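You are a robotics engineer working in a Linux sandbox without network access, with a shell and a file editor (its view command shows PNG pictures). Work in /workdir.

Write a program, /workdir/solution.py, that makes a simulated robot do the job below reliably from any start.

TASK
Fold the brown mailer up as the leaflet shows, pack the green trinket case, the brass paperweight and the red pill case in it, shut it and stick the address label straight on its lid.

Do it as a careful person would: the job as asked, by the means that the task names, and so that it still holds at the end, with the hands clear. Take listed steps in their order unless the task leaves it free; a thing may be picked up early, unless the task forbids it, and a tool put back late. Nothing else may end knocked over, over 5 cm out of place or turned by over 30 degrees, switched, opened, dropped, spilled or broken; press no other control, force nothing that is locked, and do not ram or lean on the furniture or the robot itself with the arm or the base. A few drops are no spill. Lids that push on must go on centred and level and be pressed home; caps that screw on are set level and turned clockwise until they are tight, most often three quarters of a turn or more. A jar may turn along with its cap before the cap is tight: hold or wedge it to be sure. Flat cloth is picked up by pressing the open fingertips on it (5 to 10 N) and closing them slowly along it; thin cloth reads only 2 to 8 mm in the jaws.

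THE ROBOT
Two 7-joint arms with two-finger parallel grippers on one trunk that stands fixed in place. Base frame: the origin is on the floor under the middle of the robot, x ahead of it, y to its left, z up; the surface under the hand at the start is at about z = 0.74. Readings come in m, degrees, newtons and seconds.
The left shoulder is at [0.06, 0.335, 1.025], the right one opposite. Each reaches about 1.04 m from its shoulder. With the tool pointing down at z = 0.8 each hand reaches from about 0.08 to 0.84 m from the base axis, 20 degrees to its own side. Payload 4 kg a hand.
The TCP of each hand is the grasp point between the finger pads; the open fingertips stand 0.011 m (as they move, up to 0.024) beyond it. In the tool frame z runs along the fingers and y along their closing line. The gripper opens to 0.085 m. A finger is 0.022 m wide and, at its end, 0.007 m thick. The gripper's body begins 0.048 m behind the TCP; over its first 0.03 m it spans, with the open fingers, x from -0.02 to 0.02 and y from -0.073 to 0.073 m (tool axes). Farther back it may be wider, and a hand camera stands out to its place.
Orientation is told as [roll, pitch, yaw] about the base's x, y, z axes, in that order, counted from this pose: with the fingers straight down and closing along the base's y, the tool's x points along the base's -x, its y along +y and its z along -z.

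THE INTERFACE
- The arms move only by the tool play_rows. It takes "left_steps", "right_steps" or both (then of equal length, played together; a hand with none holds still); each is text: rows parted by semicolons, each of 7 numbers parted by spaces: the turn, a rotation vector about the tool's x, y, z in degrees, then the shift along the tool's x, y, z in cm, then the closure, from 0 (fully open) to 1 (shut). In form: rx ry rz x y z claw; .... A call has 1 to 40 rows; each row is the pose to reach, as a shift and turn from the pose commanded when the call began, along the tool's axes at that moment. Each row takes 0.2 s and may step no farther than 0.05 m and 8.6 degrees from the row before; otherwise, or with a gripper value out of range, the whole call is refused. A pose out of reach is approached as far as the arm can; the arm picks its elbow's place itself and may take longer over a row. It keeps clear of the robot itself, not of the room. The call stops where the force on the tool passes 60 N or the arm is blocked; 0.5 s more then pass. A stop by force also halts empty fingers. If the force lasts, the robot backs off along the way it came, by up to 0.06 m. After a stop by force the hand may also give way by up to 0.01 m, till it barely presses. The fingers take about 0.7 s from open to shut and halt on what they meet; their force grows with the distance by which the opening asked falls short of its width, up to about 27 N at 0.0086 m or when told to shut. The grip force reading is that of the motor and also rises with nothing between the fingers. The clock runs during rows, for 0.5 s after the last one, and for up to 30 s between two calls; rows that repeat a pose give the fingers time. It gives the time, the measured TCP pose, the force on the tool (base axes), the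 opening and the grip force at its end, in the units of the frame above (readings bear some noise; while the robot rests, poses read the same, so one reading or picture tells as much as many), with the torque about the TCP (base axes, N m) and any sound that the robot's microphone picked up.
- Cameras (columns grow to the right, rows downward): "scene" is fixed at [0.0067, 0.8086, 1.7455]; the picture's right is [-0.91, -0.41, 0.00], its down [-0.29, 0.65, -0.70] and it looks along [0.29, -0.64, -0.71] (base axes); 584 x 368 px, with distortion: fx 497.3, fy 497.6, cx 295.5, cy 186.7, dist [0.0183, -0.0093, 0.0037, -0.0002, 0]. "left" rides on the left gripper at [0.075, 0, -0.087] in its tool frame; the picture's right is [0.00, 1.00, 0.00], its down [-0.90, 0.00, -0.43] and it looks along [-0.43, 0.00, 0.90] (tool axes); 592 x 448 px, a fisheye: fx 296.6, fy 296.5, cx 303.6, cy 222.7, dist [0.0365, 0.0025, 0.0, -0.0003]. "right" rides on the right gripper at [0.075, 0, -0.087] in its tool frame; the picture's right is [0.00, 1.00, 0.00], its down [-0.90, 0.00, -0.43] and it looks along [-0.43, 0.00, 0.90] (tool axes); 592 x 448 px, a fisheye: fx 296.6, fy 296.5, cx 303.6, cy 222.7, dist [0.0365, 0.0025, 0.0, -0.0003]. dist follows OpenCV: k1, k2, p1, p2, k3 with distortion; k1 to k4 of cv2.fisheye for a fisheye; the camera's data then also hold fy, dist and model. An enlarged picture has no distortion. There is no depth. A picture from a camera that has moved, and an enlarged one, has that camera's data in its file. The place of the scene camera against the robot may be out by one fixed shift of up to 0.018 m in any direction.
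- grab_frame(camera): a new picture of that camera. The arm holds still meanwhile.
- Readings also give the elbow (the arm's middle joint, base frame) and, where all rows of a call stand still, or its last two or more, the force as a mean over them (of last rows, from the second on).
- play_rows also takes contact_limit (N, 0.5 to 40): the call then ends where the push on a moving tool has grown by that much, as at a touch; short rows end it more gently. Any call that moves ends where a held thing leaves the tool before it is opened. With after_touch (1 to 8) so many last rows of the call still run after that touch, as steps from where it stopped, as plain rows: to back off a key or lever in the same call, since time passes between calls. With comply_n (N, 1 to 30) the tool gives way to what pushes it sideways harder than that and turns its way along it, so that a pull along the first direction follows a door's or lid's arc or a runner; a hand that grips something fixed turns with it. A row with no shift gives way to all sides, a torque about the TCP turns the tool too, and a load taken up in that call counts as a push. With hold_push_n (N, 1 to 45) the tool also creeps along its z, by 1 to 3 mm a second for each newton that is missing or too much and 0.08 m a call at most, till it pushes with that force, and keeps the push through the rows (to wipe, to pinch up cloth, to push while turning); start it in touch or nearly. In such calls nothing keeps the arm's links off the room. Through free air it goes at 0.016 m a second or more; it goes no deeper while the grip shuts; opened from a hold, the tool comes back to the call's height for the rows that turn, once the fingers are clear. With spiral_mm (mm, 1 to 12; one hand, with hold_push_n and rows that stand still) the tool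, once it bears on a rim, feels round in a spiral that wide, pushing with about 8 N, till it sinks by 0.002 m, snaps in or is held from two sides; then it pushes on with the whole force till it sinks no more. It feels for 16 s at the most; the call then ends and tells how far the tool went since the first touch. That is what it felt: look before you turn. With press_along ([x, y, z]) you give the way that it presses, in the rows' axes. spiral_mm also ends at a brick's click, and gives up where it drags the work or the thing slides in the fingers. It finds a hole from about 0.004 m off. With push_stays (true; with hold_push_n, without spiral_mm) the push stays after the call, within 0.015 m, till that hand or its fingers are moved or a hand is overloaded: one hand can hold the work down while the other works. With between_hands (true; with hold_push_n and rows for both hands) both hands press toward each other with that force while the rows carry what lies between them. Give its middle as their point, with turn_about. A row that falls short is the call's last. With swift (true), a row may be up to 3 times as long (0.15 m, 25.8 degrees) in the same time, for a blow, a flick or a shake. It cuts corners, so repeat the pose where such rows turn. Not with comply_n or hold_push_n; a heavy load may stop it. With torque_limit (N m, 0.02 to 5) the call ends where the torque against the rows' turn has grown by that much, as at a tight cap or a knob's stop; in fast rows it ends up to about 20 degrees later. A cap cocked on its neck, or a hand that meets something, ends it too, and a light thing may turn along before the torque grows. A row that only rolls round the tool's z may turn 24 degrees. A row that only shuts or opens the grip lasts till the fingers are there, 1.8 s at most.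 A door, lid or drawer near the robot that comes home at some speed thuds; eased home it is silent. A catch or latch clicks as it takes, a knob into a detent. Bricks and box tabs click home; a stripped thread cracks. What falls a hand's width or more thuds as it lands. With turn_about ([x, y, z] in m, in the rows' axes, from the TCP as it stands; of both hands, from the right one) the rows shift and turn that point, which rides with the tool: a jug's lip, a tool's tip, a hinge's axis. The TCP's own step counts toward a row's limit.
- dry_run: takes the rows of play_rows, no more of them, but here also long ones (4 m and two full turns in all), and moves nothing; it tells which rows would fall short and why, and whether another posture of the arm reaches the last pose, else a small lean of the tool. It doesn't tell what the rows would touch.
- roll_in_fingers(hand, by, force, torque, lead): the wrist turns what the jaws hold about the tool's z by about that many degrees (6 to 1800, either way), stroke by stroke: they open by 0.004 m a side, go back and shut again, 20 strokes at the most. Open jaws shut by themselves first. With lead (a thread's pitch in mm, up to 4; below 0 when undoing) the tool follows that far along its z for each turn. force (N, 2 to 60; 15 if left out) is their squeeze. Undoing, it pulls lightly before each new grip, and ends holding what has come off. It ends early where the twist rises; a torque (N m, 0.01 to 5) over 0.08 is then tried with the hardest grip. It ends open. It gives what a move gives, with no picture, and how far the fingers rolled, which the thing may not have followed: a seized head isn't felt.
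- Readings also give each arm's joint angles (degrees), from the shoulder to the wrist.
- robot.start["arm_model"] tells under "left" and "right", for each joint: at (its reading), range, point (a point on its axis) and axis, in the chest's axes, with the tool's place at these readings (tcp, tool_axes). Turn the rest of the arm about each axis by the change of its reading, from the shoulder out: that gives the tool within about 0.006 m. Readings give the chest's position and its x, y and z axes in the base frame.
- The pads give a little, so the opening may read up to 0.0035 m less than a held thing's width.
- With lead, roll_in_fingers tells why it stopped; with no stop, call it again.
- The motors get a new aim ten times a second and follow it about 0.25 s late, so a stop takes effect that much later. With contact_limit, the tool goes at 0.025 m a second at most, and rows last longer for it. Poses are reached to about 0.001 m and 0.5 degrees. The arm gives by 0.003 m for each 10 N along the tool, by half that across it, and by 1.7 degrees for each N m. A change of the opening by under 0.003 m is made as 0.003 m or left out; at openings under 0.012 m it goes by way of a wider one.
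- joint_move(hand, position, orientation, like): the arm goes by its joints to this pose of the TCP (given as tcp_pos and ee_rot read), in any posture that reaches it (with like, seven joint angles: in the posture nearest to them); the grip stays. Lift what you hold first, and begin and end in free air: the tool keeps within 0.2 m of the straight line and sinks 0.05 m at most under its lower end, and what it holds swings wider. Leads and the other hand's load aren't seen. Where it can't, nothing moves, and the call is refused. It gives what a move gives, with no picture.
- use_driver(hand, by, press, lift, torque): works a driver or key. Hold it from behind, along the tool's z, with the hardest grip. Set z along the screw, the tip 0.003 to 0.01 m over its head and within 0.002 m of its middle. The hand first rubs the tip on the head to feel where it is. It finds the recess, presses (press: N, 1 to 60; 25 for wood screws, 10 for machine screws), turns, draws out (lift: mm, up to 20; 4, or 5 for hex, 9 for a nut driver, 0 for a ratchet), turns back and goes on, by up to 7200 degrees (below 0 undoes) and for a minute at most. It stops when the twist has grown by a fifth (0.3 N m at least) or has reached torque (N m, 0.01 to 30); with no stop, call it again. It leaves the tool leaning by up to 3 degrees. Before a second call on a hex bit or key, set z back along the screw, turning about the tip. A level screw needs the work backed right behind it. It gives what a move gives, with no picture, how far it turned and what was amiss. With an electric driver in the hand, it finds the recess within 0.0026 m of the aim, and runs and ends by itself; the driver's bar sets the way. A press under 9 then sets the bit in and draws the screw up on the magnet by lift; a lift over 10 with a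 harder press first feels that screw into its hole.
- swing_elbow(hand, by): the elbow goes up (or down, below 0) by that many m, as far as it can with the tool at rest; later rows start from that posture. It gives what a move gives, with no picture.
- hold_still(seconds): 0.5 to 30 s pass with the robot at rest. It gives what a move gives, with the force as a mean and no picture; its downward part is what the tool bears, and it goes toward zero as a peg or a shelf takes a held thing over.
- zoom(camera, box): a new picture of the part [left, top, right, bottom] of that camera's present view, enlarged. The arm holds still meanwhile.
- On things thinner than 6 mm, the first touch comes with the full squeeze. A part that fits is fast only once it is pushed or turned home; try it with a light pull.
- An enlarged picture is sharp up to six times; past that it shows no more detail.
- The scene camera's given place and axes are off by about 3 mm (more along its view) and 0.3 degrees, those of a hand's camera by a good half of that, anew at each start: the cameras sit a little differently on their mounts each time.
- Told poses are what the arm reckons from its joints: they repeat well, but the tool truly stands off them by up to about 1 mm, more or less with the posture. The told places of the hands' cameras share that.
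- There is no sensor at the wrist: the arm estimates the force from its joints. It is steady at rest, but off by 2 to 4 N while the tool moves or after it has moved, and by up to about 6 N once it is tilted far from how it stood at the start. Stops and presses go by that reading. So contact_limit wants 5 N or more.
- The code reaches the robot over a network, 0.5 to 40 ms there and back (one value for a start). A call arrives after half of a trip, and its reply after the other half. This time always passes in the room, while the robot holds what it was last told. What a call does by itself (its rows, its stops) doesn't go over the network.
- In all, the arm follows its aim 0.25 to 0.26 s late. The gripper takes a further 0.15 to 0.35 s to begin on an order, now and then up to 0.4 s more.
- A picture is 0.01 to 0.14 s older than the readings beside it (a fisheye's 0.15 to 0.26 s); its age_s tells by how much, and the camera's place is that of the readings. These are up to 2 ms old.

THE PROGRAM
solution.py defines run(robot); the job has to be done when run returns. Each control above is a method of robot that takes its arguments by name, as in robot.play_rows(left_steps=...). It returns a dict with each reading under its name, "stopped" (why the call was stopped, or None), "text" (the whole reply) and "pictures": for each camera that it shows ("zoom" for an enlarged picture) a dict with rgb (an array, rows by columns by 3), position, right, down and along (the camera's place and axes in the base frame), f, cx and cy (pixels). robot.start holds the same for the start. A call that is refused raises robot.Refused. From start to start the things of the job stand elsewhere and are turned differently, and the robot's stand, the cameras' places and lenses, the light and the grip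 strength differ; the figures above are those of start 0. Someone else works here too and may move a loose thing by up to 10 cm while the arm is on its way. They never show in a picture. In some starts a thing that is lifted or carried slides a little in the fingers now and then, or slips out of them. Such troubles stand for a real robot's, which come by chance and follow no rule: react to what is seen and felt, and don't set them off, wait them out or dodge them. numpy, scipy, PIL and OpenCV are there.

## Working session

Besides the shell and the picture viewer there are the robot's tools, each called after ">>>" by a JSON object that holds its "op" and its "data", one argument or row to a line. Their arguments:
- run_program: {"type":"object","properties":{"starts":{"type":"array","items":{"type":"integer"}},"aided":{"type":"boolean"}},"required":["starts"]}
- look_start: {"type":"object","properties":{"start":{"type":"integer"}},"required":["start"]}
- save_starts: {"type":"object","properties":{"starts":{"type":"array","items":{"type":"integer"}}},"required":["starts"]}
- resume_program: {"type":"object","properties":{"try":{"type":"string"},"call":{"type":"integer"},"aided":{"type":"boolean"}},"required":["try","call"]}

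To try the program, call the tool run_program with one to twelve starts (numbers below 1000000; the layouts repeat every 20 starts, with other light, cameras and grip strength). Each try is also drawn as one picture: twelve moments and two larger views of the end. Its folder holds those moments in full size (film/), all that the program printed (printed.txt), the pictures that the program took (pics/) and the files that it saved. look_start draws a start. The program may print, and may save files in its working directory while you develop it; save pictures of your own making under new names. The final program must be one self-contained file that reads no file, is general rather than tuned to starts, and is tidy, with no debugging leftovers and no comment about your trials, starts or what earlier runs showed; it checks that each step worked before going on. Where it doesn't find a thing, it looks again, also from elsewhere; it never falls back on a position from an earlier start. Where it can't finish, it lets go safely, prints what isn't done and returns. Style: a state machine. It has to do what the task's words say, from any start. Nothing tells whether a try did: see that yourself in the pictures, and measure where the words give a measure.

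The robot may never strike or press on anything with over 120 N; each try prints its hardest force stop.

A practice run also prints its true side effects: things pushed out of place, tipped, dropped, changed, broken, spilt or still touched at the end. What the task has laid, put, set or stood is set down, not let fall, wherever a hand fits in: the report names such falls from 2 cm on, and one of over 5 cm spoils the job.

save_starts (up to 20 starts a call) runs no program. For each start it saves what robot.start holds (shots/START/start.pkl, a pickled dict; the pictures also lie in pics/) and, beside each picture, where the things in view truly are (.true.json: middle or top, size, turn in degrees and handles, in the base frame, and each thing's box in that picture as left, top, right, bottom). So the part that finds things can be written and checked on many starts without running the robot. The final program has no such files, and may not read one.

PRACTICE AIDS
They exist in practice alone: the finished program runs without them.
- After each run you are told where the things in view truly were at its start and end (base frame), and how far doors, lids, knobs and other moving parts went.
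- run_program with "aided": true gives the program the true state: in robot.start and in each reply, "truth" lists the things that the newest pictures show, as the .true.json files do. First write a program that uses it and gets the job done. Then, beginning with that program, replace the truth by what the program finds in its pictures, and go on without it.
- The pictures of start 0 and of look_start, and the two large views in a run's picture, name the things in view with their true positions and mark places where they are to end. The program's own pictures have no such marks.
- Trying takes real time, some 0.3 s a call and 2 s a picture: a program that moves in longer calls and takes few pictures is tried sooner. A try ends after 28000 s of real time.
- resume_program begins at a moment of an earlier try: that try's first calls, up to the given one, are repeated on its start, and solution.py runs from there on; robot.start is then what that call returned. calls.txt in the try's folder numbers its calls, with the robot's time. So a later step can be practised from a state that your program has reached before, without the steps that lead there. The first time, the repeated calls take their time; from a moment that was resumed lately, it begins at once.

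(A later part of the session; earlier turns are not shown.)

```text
truly, at the end (base frame, m): address label middle [0.528, -0.094, 0.799], turned -86.0 degrees; brown mailer lid middle [0.525, -0.072, 0.797], turned to 91.5 degrees (shut 90.0, open 0.0); brown mailer left wall top middle [0.519, 0.028, 0.8], turned to 88.5 degrees (shut 90.0, open 0.0); brown mailer right wall top middle [0.529, -0.172, 0.8], turned to 90.4 degrees (shut 90.0, open 0.0); brown mailer left lid wing middle [0.52, 0.017, 0.776], turned to 96.8 degrees (shut 90.0, open 0.0); brown mailer back wall middle [0.58, -0.069, 0.771], turned to 90.9 degrees (shut 90.0, open 0.0); brown mailer left inner wall middle [0.519, 0.024, 0.771], turned to 90.8 degrees (shut 90.0, open 0.0); brown mailer left outer wall middle [0.519, 0.031, 0.771], turned to 89.5 degrees (shut 90.0, open 0.0); brown mailer tuck flap middle [0.471, -0.075, 0.769], turned to 88.0 degrees (shut 90.0, open 0.0); brown mailer front wall middle [0.468, -0.075, 0.77], turned to 89.4 degrees (shut 90.0, open 0.0); brown mailer right outer wall middle [0.53, -0.176, 0.771], turned to 89.5 degrees (shut 90.0, open 0.0); brown mailer right lid wing middle [0.53, -0.162, 0.776], turned to 95.9 degrees (shut 90.0, open 0.0); brown mailer right inner wall middle [0.529, -0.169, 0.771], turned to 88.9 degrees (shut 90.0, open 0.0); mailer leaflet middle [0.818, 0.136, 0.873], turned -94.0 degrees; label dispenser middle [0.524, 0.344, 0.782], turned -53.0 degrees
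truly, parts that move: brown mailer left lid wing turns from 90 (shut) to 0 (open) degrees: 0 at the start, 0 to 166.4 on the way, 96.8 at the end; brown mailer left back ear turns from 90 (shut) to 0 (open) degrees: 0 at the start, -39.7 to 149.7 on the way, 89.5 at the end; brown mailer lid turns from 90 (shut) to 0 (open) degrees: -0 at the start, -17.5 to 91.5 on the way, 91.5 at the end; brown mailer tuck flap turns from 90 (shut) to 0 (open) degrees: -0 at the start, -0 to 118.8 on the way, 88 at the end; brown mailer back wall turns from 90 (shut) to 0 (open) degrees: -0 at the start, -0 to 151.1 on the way, 90.9 at the end; brown mailer left outer wall turns from 90 (shut) to 0 (open) degrees: -0 at the start, -0.1 to 90.5 on the way, 89.5 at the end; brown mailer left wall top turns from 90 (shut) to 0 (open) degrees: 0 at the start, 0 to 91.6 on the way, 88.5 at the end; brown mailer left inner wall turns from 90 (shut) to 0 (open) degrees: 0 at the start, 0 to 126.4 on the way, 90.8 at the end
Could not lay the blank out: a move ended early (stopped in row 10 (right hand): the held thing left the tool; the commanded pose is now the measured one).
Could not raise the front wall: the front wall stands at 12 degrees.
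The mailer is packed and shut; the label lies 0.5 degrees askew.

start 144: the program ran to its end; ended at 713 s after 436 calls; force stops 0; side effects: none; picture: runs/054_start144/film.png
truly, at the start (base frame, m): brown mailer middle [0.432, 0.124, 0.741], turned -81.0 degrees; green trinket case middle [0.651, -0.071, 0.748], turned -139.0 degrees; brown mailer inside top [0.436, 0.125, 0.743], turned -81.0 degrees; brass paperweight middle [0.337, -0.184, 0.748], turned -6.0 degrees; red pill case middle [0.502, -0.138, 0.749], turned -131.0 degrees; address label middle [0.354, 0.39, 0.815], turned -62.0 degrees; brown mailer left back ear middle [0.494, 0.261, 0.741], turned to 0.0 degrees (shut 90.0, open 0.0); brown mailer left outer wall middle [0.41, 0.255, 0.741], turned to -0.0 degrees (shut 90.0, open 0.0); brown mailer left wall top middle [0.405, 0.287, 0.741], turned to 0.0 degrees (shut 90.0, open 0.0); label dispenser middle [0.42, 0.424, 0.782], turned -62.0 degrees; brown mailer left inner wall middle [0.399, 0.318, 0.741], turned to 0.0 degrees (shut 90.0, open 0.0); brown mailer left lid wing middle [0.581, 0.264, 0.741], turned to 0.0 degrees (shut 90.0, open 0.0); brown mailer left front ear middle [0.328, 0.233, 0.741], turned to -0.0 degrees (shut 90.0, open 0.0); brown mailer back wall middle [0.516, 0.138, 0.741], turned to -0.0 degrees (shut 90.0, open 0.0); brown mailer right inner wall middle [0.464, -0.07, 0.741], turned to 0.0 degrees (shut 90.0, open 0.0); brown mailer right wall top middle [0.459, -0.039, 0.741], turned to 0.0 degrees (shut 90.0, open 0.0)
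truly, at the end (base frame, m): address label middle [0.52, -0.114, 0.799], turned -86.0 degrees; brown mailer lid middle [0.518, -0.093, 0.797], turned to 91.5 degrees (shut 90.0, open 0.0); brown mailer left wall top middle [0.512, 0.007, 0.8], turned to 90.3 degrees (shut 90.0, open 0.0); brown mailer right wall top middle [0.524, -0.193, 0.799], turned to 91.6 degrees (shut 90.0, open 0.0); brown mailer left lid wing middle [0.513, -0.004, 0.776], turned to 96.9 degrees (shut 90.0, open 0.0); brown mailer back wall middle [0.574, -0.09, 0.771], turned to 90.9 degrees (shut 90.0, open 0.0); brown mailer left inner wall middle [0.512, 0.003, 0.771], turned to 89.0 degrees (shut 90.0, open 0.0); brown mailer left outer wall middle [0.511, 0.01, 0.771], turned to 89.5 degrees (shut 90.0, open 0.0); brown mailer tuck flap middle [0.464, -0.096, 0.769], turned to 88.0 degrees (shut 90.0, open 0.0); brown mailer front wall middle [0.461, -0.097, 0.77], turned to 89.5 degrees (shut 90.0, open 0.0); brown mailer right outer wall middle [0.524, -0.196, 0.771], turned to 89.5 degrees (shut 90.0, open 0.0); brown mailer right lid wing middle [0.524, -0.182, 0.776], turned to 96.5 degrees (shut 90.0, open 0.0); brown mailer right inner wall middle [0.524, -0.189, 0.771], turned to 87.7 degrees (shut 90.0, open 0.0); mailer leaflet middle [0.859, 0.069, 0.873], turned -91.0 degrees
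truly, parts that move: brown mailer left back ear turns from 90 (shut) to 0 (open) degrees: 0 at the start, -42.3 to 149.9 on the way, 89.5 at the end; brown mailer left outer wall turns from 90 (shut) to 0 (open) degrees: -0 at the start, -0.1 to 90.5 on the way, 89.5 at the end; brown mailer left wall top turns from 90 (shut) to 0 (open) degrees: 0 at the start, 0 to 93.9 on the way, 90.3 at the end; brown mailer left inner wall turns from 90 (shut) to 0 (open) degrees: 0 at the start, 0 to 128.1 on the way, 89 at the end; brown mailer left lid wing turns from 90 (shut) to 0 (open) degrees: 0 at the start, 0 to 167.9 on the way, 96.9 at the end; brown mailer left front ear turns from 90 (shut) to 0 (open) degrees: -0 at the start, -74.3 to 150 on the way, 89.5 at the end; brown mailer back wall turns from 90 (shut) to 0 (open) degrees: -0 at the start, -0 to 151.7 on the way, 90.9 at the end; brown mailer right inner wall turns from 90 (shut) to 0 (open) degrees: 0 at the start, 0 to 129 on the way, 87.7 at the end
The mailer is packed and shut; the label lies 0.8 degrees askew.

start 146: the program ran to its end; ended at 731 s after 452 calls; force stops 0; side effects: none; picture: runs/054_start146/film.png
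truly, at the start (base frame, m): brown mailer middle [0.388, 0.025, 0.741], turned -86.0 degrees; green trinket case middle [0.677, -0.188, 0.748], turned -4.0 degrees; brown mailer inside top [0.392, 0.025, 0.743], turned -86.0 degrees; brass paperweight middle [0.372, -0.3, 0.748], turned 105.0 degrees; red pill case middle [0.564, -0.233, 0.749], turned -105.0 degrees; address label middle [0.563, 0.235, 0.815], turned -112.0 degrees; brown mailer left back ear middle [0.463, 0.156, 0.741], turned to 0.0 degrees (shut 90.0, open 0.0); brown mailer right inner wall middle [0.402, -0.171, 0.741], turned to 0.0 degrees (shut 90.0, open 0.0); brown mailer left outer wall middle [0.378, 0.157, 0.741], turned to -0.0 degrees (shut 90.0, open 0.0); brown mailer left wall top middle [0.376, 0.189, 0.741], turned to 0.0 degrees (shut 90.0, open 0.0); brown mailer right wall top middle [0.4, -0.139, 0.741], turned to 0.0 degrees (shut 90.0, open 0.0); brown mailer back wall middle [0.473, 0.031, 0.741], turned to -0.0 degrees (shut 90.0, open 0.0); brown mailer left lid wing middle [0.55, 0.15, 0.741], turned to 0.0 degrees (shut 90.0, open 0.0); brown mailer left inner wall middle [0.374, 0.221, 0.741], turned to 0.0 degrees (shut 90.0, open 0.0); brown mailer right back ear middle [0.481, -0.093, 0.741], turned to 0.0 degrees (shut 90.0, open 0.0); brown mailer right outer wall middle [0.398, -0.107, 0.741], turned to -0.0 degrees (shut 90.0, open 0.0)
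truly, at the end (base frame, m): brown mailer middle [0.524, -0.07, 0.741], turned -86.0 degrees; address label middle [0.526, -0.089, 0.799], turned -86.0 degrees; brown mailer right wall top middle [0.53, -0.17, 0.799], turned to 90.9 degrees (shut 90.0, open 0.0); brown mailer lid middle [0.525, -0.07, 0.797], turned to 91.5 degrees (shut 90.0, open 0.0); brown mailer right lid wing middle [0.53, -0.16, 0.776], turned to 95.9 degrees (shut 90.0, open 0.0); brown mailer left wall top middle [0.518, 0.03, 0.8], turned to 88.6 degrees (shut 90.0, open 0.0); brown mailer right inner wall middle [0.53, -0.166, 0.771], turned to 88.4 degrees (shut 90.0, open 0.0); brown mailer right outer wall middle [0.531, -0.174, 0.771], turned to 89.5 degrees (shut 90.0, open 0.0); brown mailer left outer wall middle [0.518, 0.033, 0.771], turned to 89.5 degrees (shut 90.0, open 0.0); brown mailer left lid wing middle [0.519, 0.02, 0.776], turned to 95.3 degrees (shut 90.0, open 0.0); brown mailer back wall middle [0.58, -0.067, 0.771], turned to 90.9 degrees (shut 90.0, open 0.0); brown mailer left inner wall middle [0.518, 0.026, 0.771], turned to 90.7 degrees (shut 90.0, open 0.0); brown mailer tuck flap middle [0.471, -0.074, 0.769], turned to 88.1 degrees (shut 90.0, open 0.0); brown mailer front wall middle [0.468, -0.074, 0.77], turned to 89.4 degrees (shut 90.0, open 0.0); label dispenser middle [0.632, 0.208, 0.782], turned -112.0 degrees; mailer leaflet middle [0.866, -0.136, 0.873], turned -101.0 degrees
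truly, parts that move: brown mailer left back ear turns from 90 (shut) to 0 (open) degrees: 0 at the start, -41.8 to 149.5 on the way, 89.5 at the end; brown mailer right inner wall turns from 90 (shut) to 0 (open) degrees: 0 at the start, 0 to 126.1 on the way, 88.4 at the end; brown mailer left outer wall turns from 90 (shut) to 0 (open) degrees: -0 at the start, -0.1 to 90.5 on the way, 89.5 at the end; brown mailer left wall top turns from 90 (shut) to 0 (open) degrees: 0 at the start, 0 to 92 on the way, 88.6 at the end; brown mailer right wall top turns from 90 (shut) to 0 (open) degrees: 0 at the start, 0 to 93.8 on the way, 90.9 at the end; brown mailer back wall turns from 90 (shut) to 0 (open) degrees: -0 at the start, -0 to 151.6 on the way, 90.9 at the end; brown mailer left lid wing turns from 90 (shut) to 0 (open) degrees: 0 at the start, 0 to 166.3 on the way, 95.3 at the end; brown mailer left inner wall turns from 90 (shut) to 0 (open) degrees: 0 at the start, 0 to 127.2 on the way, 90.7 at the end
The mailer is packed and shut; the label lies 0.3 degrees askew.

start 147: the program ran to its end; ended at 742 s after 446 calls; force stops 0; side effects: none; picture: runs/054_start147/film.png
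truly, at the start (base frame, m): brown mailer middle [0.498, -0.06, 0.741], turned -53.0 degrees; green trinket case middle [0.715, -0.242, 0.748], turned 90.0 degrees; brown mailer inside top [0.501, -0.058, 0.743], turned -53.0 degrees; brass paperweight middle [0.496, -0.298, 0.748], turned -66.0 degrees; red pill case middle [0.388, -0.33, 0.749], turned 95.0 degrees; address label middle [0.611, 0.217, 0.815], turned -60.0 degrees; brown mailer lid middle [0.634, 0.041, 0.741], turned to -0.0 degrees (shut 90.0, open 0.0); brown mailer back wall middle [0.566, -0.009, 0.741], turned to -0.0 degrees (shut 90.0, open 0.0); brown mailer left lid wing middle [0.567, 0.132, 0.741], turned to 0.0 degrees (shut 90.0, open 0.0); brown mailer tuck flap middle [0.698, 0.088, 0.741], turned to -0.0 degrees (shut 90.0, open 0.0); brown mailer left back ear middle [0.491, 0.09, 0.741], turned to 0.0 degrees (shut 90.0, open 0.0); brown mailer right lid wing middle [0.702, -0.05, 0.741], turned to 0.0 degrees (shut 90.0, open 0.0); label dispenser middle [0.675, 0.255, 0.782], turned -60.0 degrees; brown mailer right back ear middle [0.639, -0.111, 0.741], turned to 0.0 degrees (shut 90.0, open 0.0); brown mailer left outer wall middle [0.419, 0.046, 0.741], turned to -0.0 degrees (shut 90.0, open 0.0); brown mailer right front ear middle [0.504, -0.211, 0.741], turned to -0.0 degrees (shut 90.0, open 0.0)
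truly, at the end (base frame, m): brown mailer middle [0.525, -0.071, 0.741], turned -87.0 degrees; address label middle [0.529, -0.088, 0.799], turned -86.0 degrees; brown mailer right wall top middle [0.53, -0.171, 0.799], turned to 91.5 degrees (shut 90.0, open 0.0); brown mailer lid middle [0.526, -0.071, 0.797], turned to 91.5 degrees (shut 90.0, open 0.0); brown mailer right lid wing middle [0.531, -0.161, 0.776], turned to 94.8 degrees (shut 90.0, open 0.0); brown mailer left wall top middle [0.521, 0.029, 0.8], turned to 89.7 degrees (shut 90.0, open 0.0); brown mailer right inner wall middle [0.53, -0.167, 0.771], turned to 87.8 degrees (shut 90.0, open 0.0); brown mailer right outer wall middle [0.531, -0.175, 0.771], turned to 89.5 degrees (shut 90.0, open 0.0); brown mailer left outer wall middle [0.52, 0.032, 0.771], turned to 89.5 degrees (shut 90.0, open 0.0); brown mailer back wall middle [0.581, -0.068, 0.771], turned to 90.9 degrees (shut 90.0, open 0.0); brown mailer left lid wing middle [0.522, 0.019, 0.776], turned to 95.8 degrees (shut 90.0, open 0.0); brown mailer left inner wall middle [0.521, 0.025, 0.771], turned to 89.6 degrees (shut 90.0, open 0.0); brown mailer tuck flap middle [0.472, -0.074, 0.769], turned to 88.0 degrees (shut 90.0, open 0.0); brown mailer front wall middle [0.469, -0.074, 0.77], turned to 89.4 degrees (shut 90.0, open 0.0); label dispenser middle [0.675, 0.255, 0.782], turned -60.0 degrees
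truly, parts that move: brown mailer lid turns from 90 (shut) to 0 (open) degrees: -0 at the start, -16.6 to 91.5 on the way, 91.5 at the end; brown mailer back wall turns from 90 (shut) to 0 (open) degrees: -0 at the start, -0 to 151.7 on the way, 90.9 at the end; brown mailer left lid wing turns from 90 (shut) to 0 (open) degrees: 0 at the start, 0 to 165.9 on the way, 95.8 at the end; brown mailer tuck flap turns from 90 (shut) to 0 (open) degrees: -0 at the start, -0 to 114.1 on the way, 88 at the end; brown mailer left back ear turns from 90 (shut) to 0 (open) degrees: 0 at the start, -42.2 to 148.2 on the way, 89.5 at the end; brown mailer right lid wing turns from 90 (shut) to 0 (open) degrees: 0 at the start, -27 to 164.1 on the way, 94.8 at the end; brown mailer right back ear turns from 90 (shut) to 0 (open) degrees: 0 at the start, -42.2 to 148.4 on the way, 89.5 at the end; brown mailer left outer wall turns from 90 (shut) to 0 (open) degrees: -0 at the start, -0.1 to 90.5 on the way, 89.5 at the end
The mailer is packed and shut; the label lies 1.0 degrees askew.

start 149: the program ran to its end; ended at 738 s after 452 calls; force stops 0; side effects: none; picture: runs/054_start149/film.png
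truly, at the start (base frame, m): brown mailer middle [0.556, 0.016, 0.741], turned -83.0 degrees; green trinket case middle [0.613, -0.249, 0.748], turned 177.0 degrees; brown mailer inside top [0.56, 0.016, 0.743], turned -83.0 degrees; brass paperweight middle [0.493, -0.382, 0.748], turned 173.0 degrees; red pill case middle [0.401, -0.332, 0.749], turned -101.0 degrees; address label middle [0.634, 0.314, 0.815], turned -105.0 degrees; brown mailer left front ear middle [0.457, 0.129, 0.741], turned to -0.0 degrees (shut 90.0, open 0.0); brown mailer left outer wall middle [0.539, 0.147, 0.741], turned to -0.0 degrees (shut 90.0, open 0.0); brown mailer front wall middle [0.472, 0.005, 0.741], turned to 0.0 degrees (shut 90.0, open 0.0); brown mailer left wall top middle [0.535, 0.179, 0.741], turned to 0.0 degrees (shut 90.0, open 0.0); brown mailer left inner wall middle [0.531, 0.211, 0.741], turned to 0.0 degrees (shut 90.0, open 0.0); brown mailer left back ear middle [0.624, 0.15, 0.741], turned to 0.0 degrees (shut 90.0, open 0.0); brown mailer back wall middle [0.641, 0.026, 0.741], turned to -0.0 degrees (shut 90.0, open 0.0); brown mailer right front ear middle [0.488, -0.119, 0.741], turned to -0.0 degrees (shut 90.0, open 0.0); brown mailer right inner wall middle [0.581, -0.18, 0.741], turned to 0.0 degrees (shut 90.0, open 0.0); brown mailer right wall top middle [0.577, -0.148, 0.741], turned to 0.0 degrees (shut 90.0, open 0.0)
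truly, at the end (base frame, m): brown mailer middle [0.526, -0.07, 0.741], turned -86.0 degrees; address label middle [0.528, -0.089, 0.799], turned -87.0 degrees; brown mailer right wall top middle [0.532, -0.17, 0.799], turned to 91.1 degrees (shut 90.0, open 0.0); brown mailer lid middle [0.526, -0.07, 0.797], turned to 91.5 degrees (shut 90.0, open 0.0); brown mailer right lid wing middle [0.532, -0.159, 0.776], turned to 95.7 degrees (shut 90.0, open 0.0); brown mailer left wall top middle [0.52, 0.03, 0.8], turned to 89.9 degrees (shut 90.0, open 0.0); brown mailer right inner wall middle [0.532, -0.166, 0.771], turned to 88.2 degrees (shut 90.0, open 0.0); brown mailer right outer wall middle [0.532, -0.173, 0.771], turned to 89.5 degrees (shut 90.0, open 0.0); brown mailer left front ear middle [0.488, 0.028, 0.769], turned to 89.5 degrees (shut 90.0, open 0.0); brown mailer back wall middle [0.582, -0.066, 0.771], turned to 90.9 degrees (shut 90.0, open 0.0); brown mailer left outer wall middle [0.519, 0.034, 0.771], turned to 89.5 degrees (shut 90.0, open 0.0); brown mailer left lid wing middle [0.521, 0.02, 0.776], turned to 96.3 degrees (shut 90.0, open 0.0); brown mailer left inner wall middle [0.52, 0.027, 0.771], turned to 89.4 degrees (shut 90.0, open 0.0); brown mailer tuck flap middle [0.472, -0.073, 0.769], turned to 88.1 degrees (shut 90.0, open 0.0); brown mailer front wall middle [0.469, -0.073, 0.77], turned to 89.4 degrees (shut 90.0, open 0.0); label dispenser middle [0.706, 0.295, 0.782], turned -105.0 degrees
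truly, parts that move: brown mailer left front ear turns from 90 (shut) to 0 (open) degrees: -0 at the start, -69.6 to 149.6 on the way, 89.5 at the end; brown mailer left outer wall turns from 90 (shut) to 0 (open) degrees: -0 at the start, -0.1 to 90.4 on the way, 89.5 at the end; brown mailer front wall turns from 90 (shut) to 0 (open) degrees: 0 at the start, 0 to 158.3 on the way, 89.4 at the end; brown mailer left wall top turns from 90 (shut) to 0 (open) degrees: 0 at the start, 0 to 92.8 on the way, 89.9 at the end; brown mailer left inner wall turns from 90 (shut) to 0 (open) degrees: 0 at the start, 0 to 125.8 on the way, 89.4 at the end; brown mailer left back ear turns from 90 (shut) to 0 (open) degrees: 0 at the start, -40.3 to 148.4 on the way, 89.5 at the end; brown mailer back wall turns from 90 (shut) to 0 (open) degrees: -0 at the start, -0 to 151.3 on the way, 90.9 at the end; brown mailer right front ear turns from 90 (shut) to 0 (open) degrees: -0 at the start, -69.6 to 148.8 on the way, 89.5 at the end
Could not pack the pill case: the red pill case is not in the fingers.
The mailer is packed and shut; the label lies 0.2 degrees askew.

start 150: the program ran to its end; ended at 806 s after 507 calls; force stops 0; side effects: none; picture: runs/054_start150/film.png
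truly, at the start (base frame, m): brown mailer middle [0.538, -0.006, 0.741], turned -101.0 degrees; green trinket case middle [0.665, -0.27, 0.748], turned -66.0 degrees; brown mailer inside top [0.542, -0.007, 0.743], turned -101.0 degrees; brass paperweight middle [0.525, -0.457, 0.748], turned -92.0 degrees; red pill case middle [0.476, -0.336, 0.749], turned -20.0 degrees; address label middle [0.642, 0.188, 0.815], turned -64.0 degrees; brown mailer right inner wall middle [0.501, -0.199, 0.741], turned to 0.0 degrees (shut 90.0, open 0.0); brown mailer right wall top middle [0.507, -0.168, 0.741], turned to 0.0 degrees (shut 90.0, open 0.0); brown mailer right back ear middle [0.597, -0.145, 0.741], turned to 0.0 degrees (shut 90.0, open 0.0); brown mailer right outer wall middle [0.513, -0.136, 0.741], turned to -0.0 degrees (shut 90.0, open 0.0); brown mailer right lid wing middle [0.684, -0.15, 0.741], turned to 0.0 degrees (shut 90.0, open 0.0); brown mailer right front ear middle [0.432, -0.113, 0.741], turned to -0.0 degrees (shut 90.0, open 0.0); brown mailer left outer wall middle [0.564, 0.124, 0.741], turned to -0.0 degrees (shut 90.0, open 0.0); brown mailer front wall middle [0.455, 0.01, 0.741], turned to 0.0 degrees (shut 90.0, open 0.0); brown mailer left front ear middle [0.479, 0.132, 0.741], turned to -0.0 degrees (shut 90.0, open 0.0); brown mailer left wall top middle [0.57, 0.156, 0.741], turned to 0.0 degrees (shut 90.0, open 0.0)
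truly, at the end (base frame, m): brown mailer middle [0.525, -0.071, 0.741], turned -88.0 degrees; address label middle [0.53, -0.089, 0.799], turned -87.0 degrees; brown mailer right wall top middle [0.529, -0.171, 0.8], turned to 90.4 degrees (shut 90.0, open 0.0); brown mailer lid middle [0.526, -0.071, 0.797], turned to 91.5 degrees (shut 90.0, open 0.0); brown mailer right lid wing middle [0.529, -0.16, 0.776], turned to 96.4 degrees (shut 90.0, open 0.0); brown mailer left wall top middle [0.522, 0.029, 0.8], turned to 88.2 degrees (shut 90.0, open 0.0); brown mailer right inner wall middle [0.529, -0.167, 0.771], turned to 88.9 degrees (shut 90.0, open 0.0); brown mailer right outer wall middle [0.529, -0.174, 0.771], turned to 89.5 degrees (shut 90.0, open 0.0); brown mailer left outer wall middle [0.522, 0.033, 0.771], turned to 89.5 degrees (shut 90.0, open 0.0); brown mailer left lid wing middle [0.523, 0.019, 0.776], turned to 95.0 degrees (shut 90.0, open 0.0); brown mailer back wall middle [0.581, -0.069, 0.771], turned to 90.9 degrees (shut 90.0, open 0.0); brown mailer left inner wall middle [0.522, 0.026, 0.771], turned to 91.1 degrees (shut 90.0, open 0.0); brown mailer tuck flap middle [0.472, -0.073, 0.769], turned to 88.0 degrees (shut 90.0, open 0.0); brown mailer front wall middle [0.469, -0.073, 0.77], turned to 89.4 degrees (shut 90.0, open 0.0); label dispenser middle [0.709, 0.221, 0.782], turned -64.0 degrees
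truly, parts that move: brown mailer right inner wall turns from 90 (shut) to 0 (open) degrees: 0 at the start, 0 to 128.8 on the way, 88.9 at the end; brown mailer right wall top turns from 90 (shut) to 0 (open) degrees: 0 at the start, 0 to 93.3 on the way, 90.4 at the end; brown mailer right back ear turns from 90 (shut) to 0 (open) degrees: 0 at the start, -42.3 to 150.4 on the way, 89.5 at the end; brown mailer right outer wall turns from 90 (shut) to 0 (open) degrees: -0 at the start, -0.1 to 90.5 on the way, 89.5 at the end; brown mailer right lid wing turns from 90 (shut) to 0 (open) degrees: 0 at the start, -26.4 to 167.2 on the way, 96.4 at the end; brown mailer right front ear turns from 90 (shut) to 0 (open) degrees: -0 at the start, -73.3 to 150.4 on the way, 89.5 at the end; brown mailer left outer wall turns from 90 (shut) to 0 (open) degrees: -0 at the start, -0.1 to 90.5 on the way, 89.5 at the end; brown mailer front wall turns from 90 (shut) to 0 (open) degrees: 0 at the start, -0.1 to 159.4 on the way, 89.4 at the end
Could not pack the trinket case: a move ended early (stopped in row 6 (right hand): the held thing left the tool; the commanded pose is now the measured one).
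Could not pack the pill case: a move ended early (stopped in row 7 (right hand): the held thing left the tool; the commanded pose is now the measured one).
The mailer is packed and shut; the label lies 1.2 degrees askew.

start 155: the program ran to its end; ended at 72 s after 60 calls; force stops 0; side effects: none; picture: runs/054_start155/film.png
truly, at the start (base frame, m): brown mailer middle [0.482, 0.016, 0.741], turned -90.0 degrees; green trinket case middle [0.529, -0.37, 0.748], turned -72.0 degrees; brown mailer inside top [0.486, 0.016, 0.743], turned -90.0 degrees; brass paperweight middle [0.67, -0.165, 0.748], turned -21.0 degrees; red pill case middle [0.392, -0.294, 0.749], turned -93.0 degrees; address label middle [0.564, 0.278, 0.815], turned -63.0 degrees; brown mailer left back ear middle [0.566, 0.141, 0.741], turned to 0.0 degrees (shut 90.0, open 0.0); brown mailer left outer wall middle [0.482, 0.149, 0.741], turned to -0.0 degrees (shut 90.0, open 0.0); brown mailer left wall top middle [0.482, 0.181, 0.741], turned to 0.0 degrees (shut 90.0, open 0.0); brown mailer left inner wall middle [0.483, 0.213, 0.741], turned to 0.0 degrees (shut 90.0, open 0.0); brown mailer back wall middle [0.567, 0.016, 0.741], turned to -0.0 degrees (shut 90.0, open 0.0); brown mailer left lid wing middle [0.652, 0.129, 0.741], turned to 0.0 degrees (shut 90.0, open 0.0); brown mailer left front ear middle [0.398, 0.141, 0.741], turned to -0.0 degrees (shut 90.0, open 0.0); label dispenser middle [0.63, 0.312, 0.782], turned -63.0 degrees; brown mailer lid middle [0.651, 0.015, 0.741], turned to -0.0 degrees (shut 90.0, open 0.0); brown mailer front wall middle [0.396, 0.017, 0.741], turned to 0.0 degrees (shut 90.0, open 0.0)
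truly, at the end (base frame, m): brown mailer middle [0.482, 0.016, 0.741], turned -90.0 degrees; green trinket case middle [0.529, -0.37, 0.748], turned -72.0 degrees; brown mailer inside top [0.486, 0.016, 0.743], turned -90.0 degrees; brass paperweight middle [0.67, -0.165, 0.748], turned -21.0 degrees; red pill case middle [0.392, -0.294, 0.749], turned -93.0 degrees; address label middle [0.564, 0.278, 0.815], turned -63.0 degrees; label dispenser middle [0.63, 0.312, 0.782], turned -63.0 degrees; brown mailer left inner wall middle [0.483, 0.213, 0.741], turned to 0.0 degrees (shut 90.0, open 0.0); brown mailer left wall top middle [0.482, 0.181, 0.741], turned to 0.0 degrees (shut 90.0, open 0.0); brown mailer left outer wall middle [0.482, 0.149, 0.741], turned to -0.0 degrees (shut 90.0, open 0.0); brown mailer left back ear middle [0.566, 0.141, 0.741], turned to 0.0 degrees (shut 90.0, open 0.0); brown mailer right inner wall middle [0.481, -0.18, 0.741], turned to 0.0 degrees (shut 90.0, open 0.0); brown mailer left front ear middle [0.398, 0.141, 0.741], turned to -0.0 degrees (shut 90.0, open 0.0); brown mailer left lid wing middle [0.652, 0.129, 0.741], turned to 0.0 degrees (shut 90.0, open 0.0); brown mailer right wall top middle [0.481, -0.149, 0.741], turned to 0.0 degrees (shut 90.0, open 0.0); brown mailer right outer wall middle [0.481, -0.116, 0.741], turned to -0.0 degrees (shut 90.0, open 0.0)
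truly, parts that move: brown mailer left back ear turns from 90 (shut) to 0 (open) degrees: 0 at the start, 0 to 0 on the way, 0 at the end; brown mailer left outer wall turns from 90 (shut) to 0 (open) degrees: -0 at the start, -0 to -0 on the way, -0 at the end; brown mailer left wall top turns from 90 (shut) to 0 (open) degrees: 0 at the start, 0 to 0 on the way, 0 at the end; brown mailer left inner wall turns from 90 (shut) to 0 (open) degrees: 0 at the start, 0 to 0 on the way, 0 at the end; brown mailer back wall turns from 90 (shut) to 0 (open) degrees: -0 at the start, -0 to -0 on the way, -0 at the end; brown mailer left lid wing turns from 90 (shut) to 0 (open) degrees: 0 at the start, 0 to 0 on the way, 0 at the end; brown mailer left front ear turns from 90 (shut) to 0 (open) degrees: -0 at the start, -0 to -0 on the way, -0 at the end; brown mailer lid turns from 90 (shut) to 0 (open) degrees: -0 at the start, -0 to -0 on the way, -0 at the end
Could not find the things: the flat mailer is not in sight.
Could not find the things: the flat mailer is not in sight.
Could not find the things: the flat mailer is not in sight.
Could not find the things: the flat mailer is not in sight.
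Could not find the things: the flat mailer is not in sight.
Could not find the things: the flat mailer is not in sight.
Not done: find the things; lay the blank out; raise the front wall; lift a wing; raise the back wall; make room on the left; fold the right ears in; fold the left ears in; lock the left wall; make room on the right; lock the right wall; pack the trinket case; pack the paperweight; pack the pill case; fold the right wing; fold the left wing; tuck the flap in; press the lid home; take the label; stick the label on; press the label down; check the result.
```

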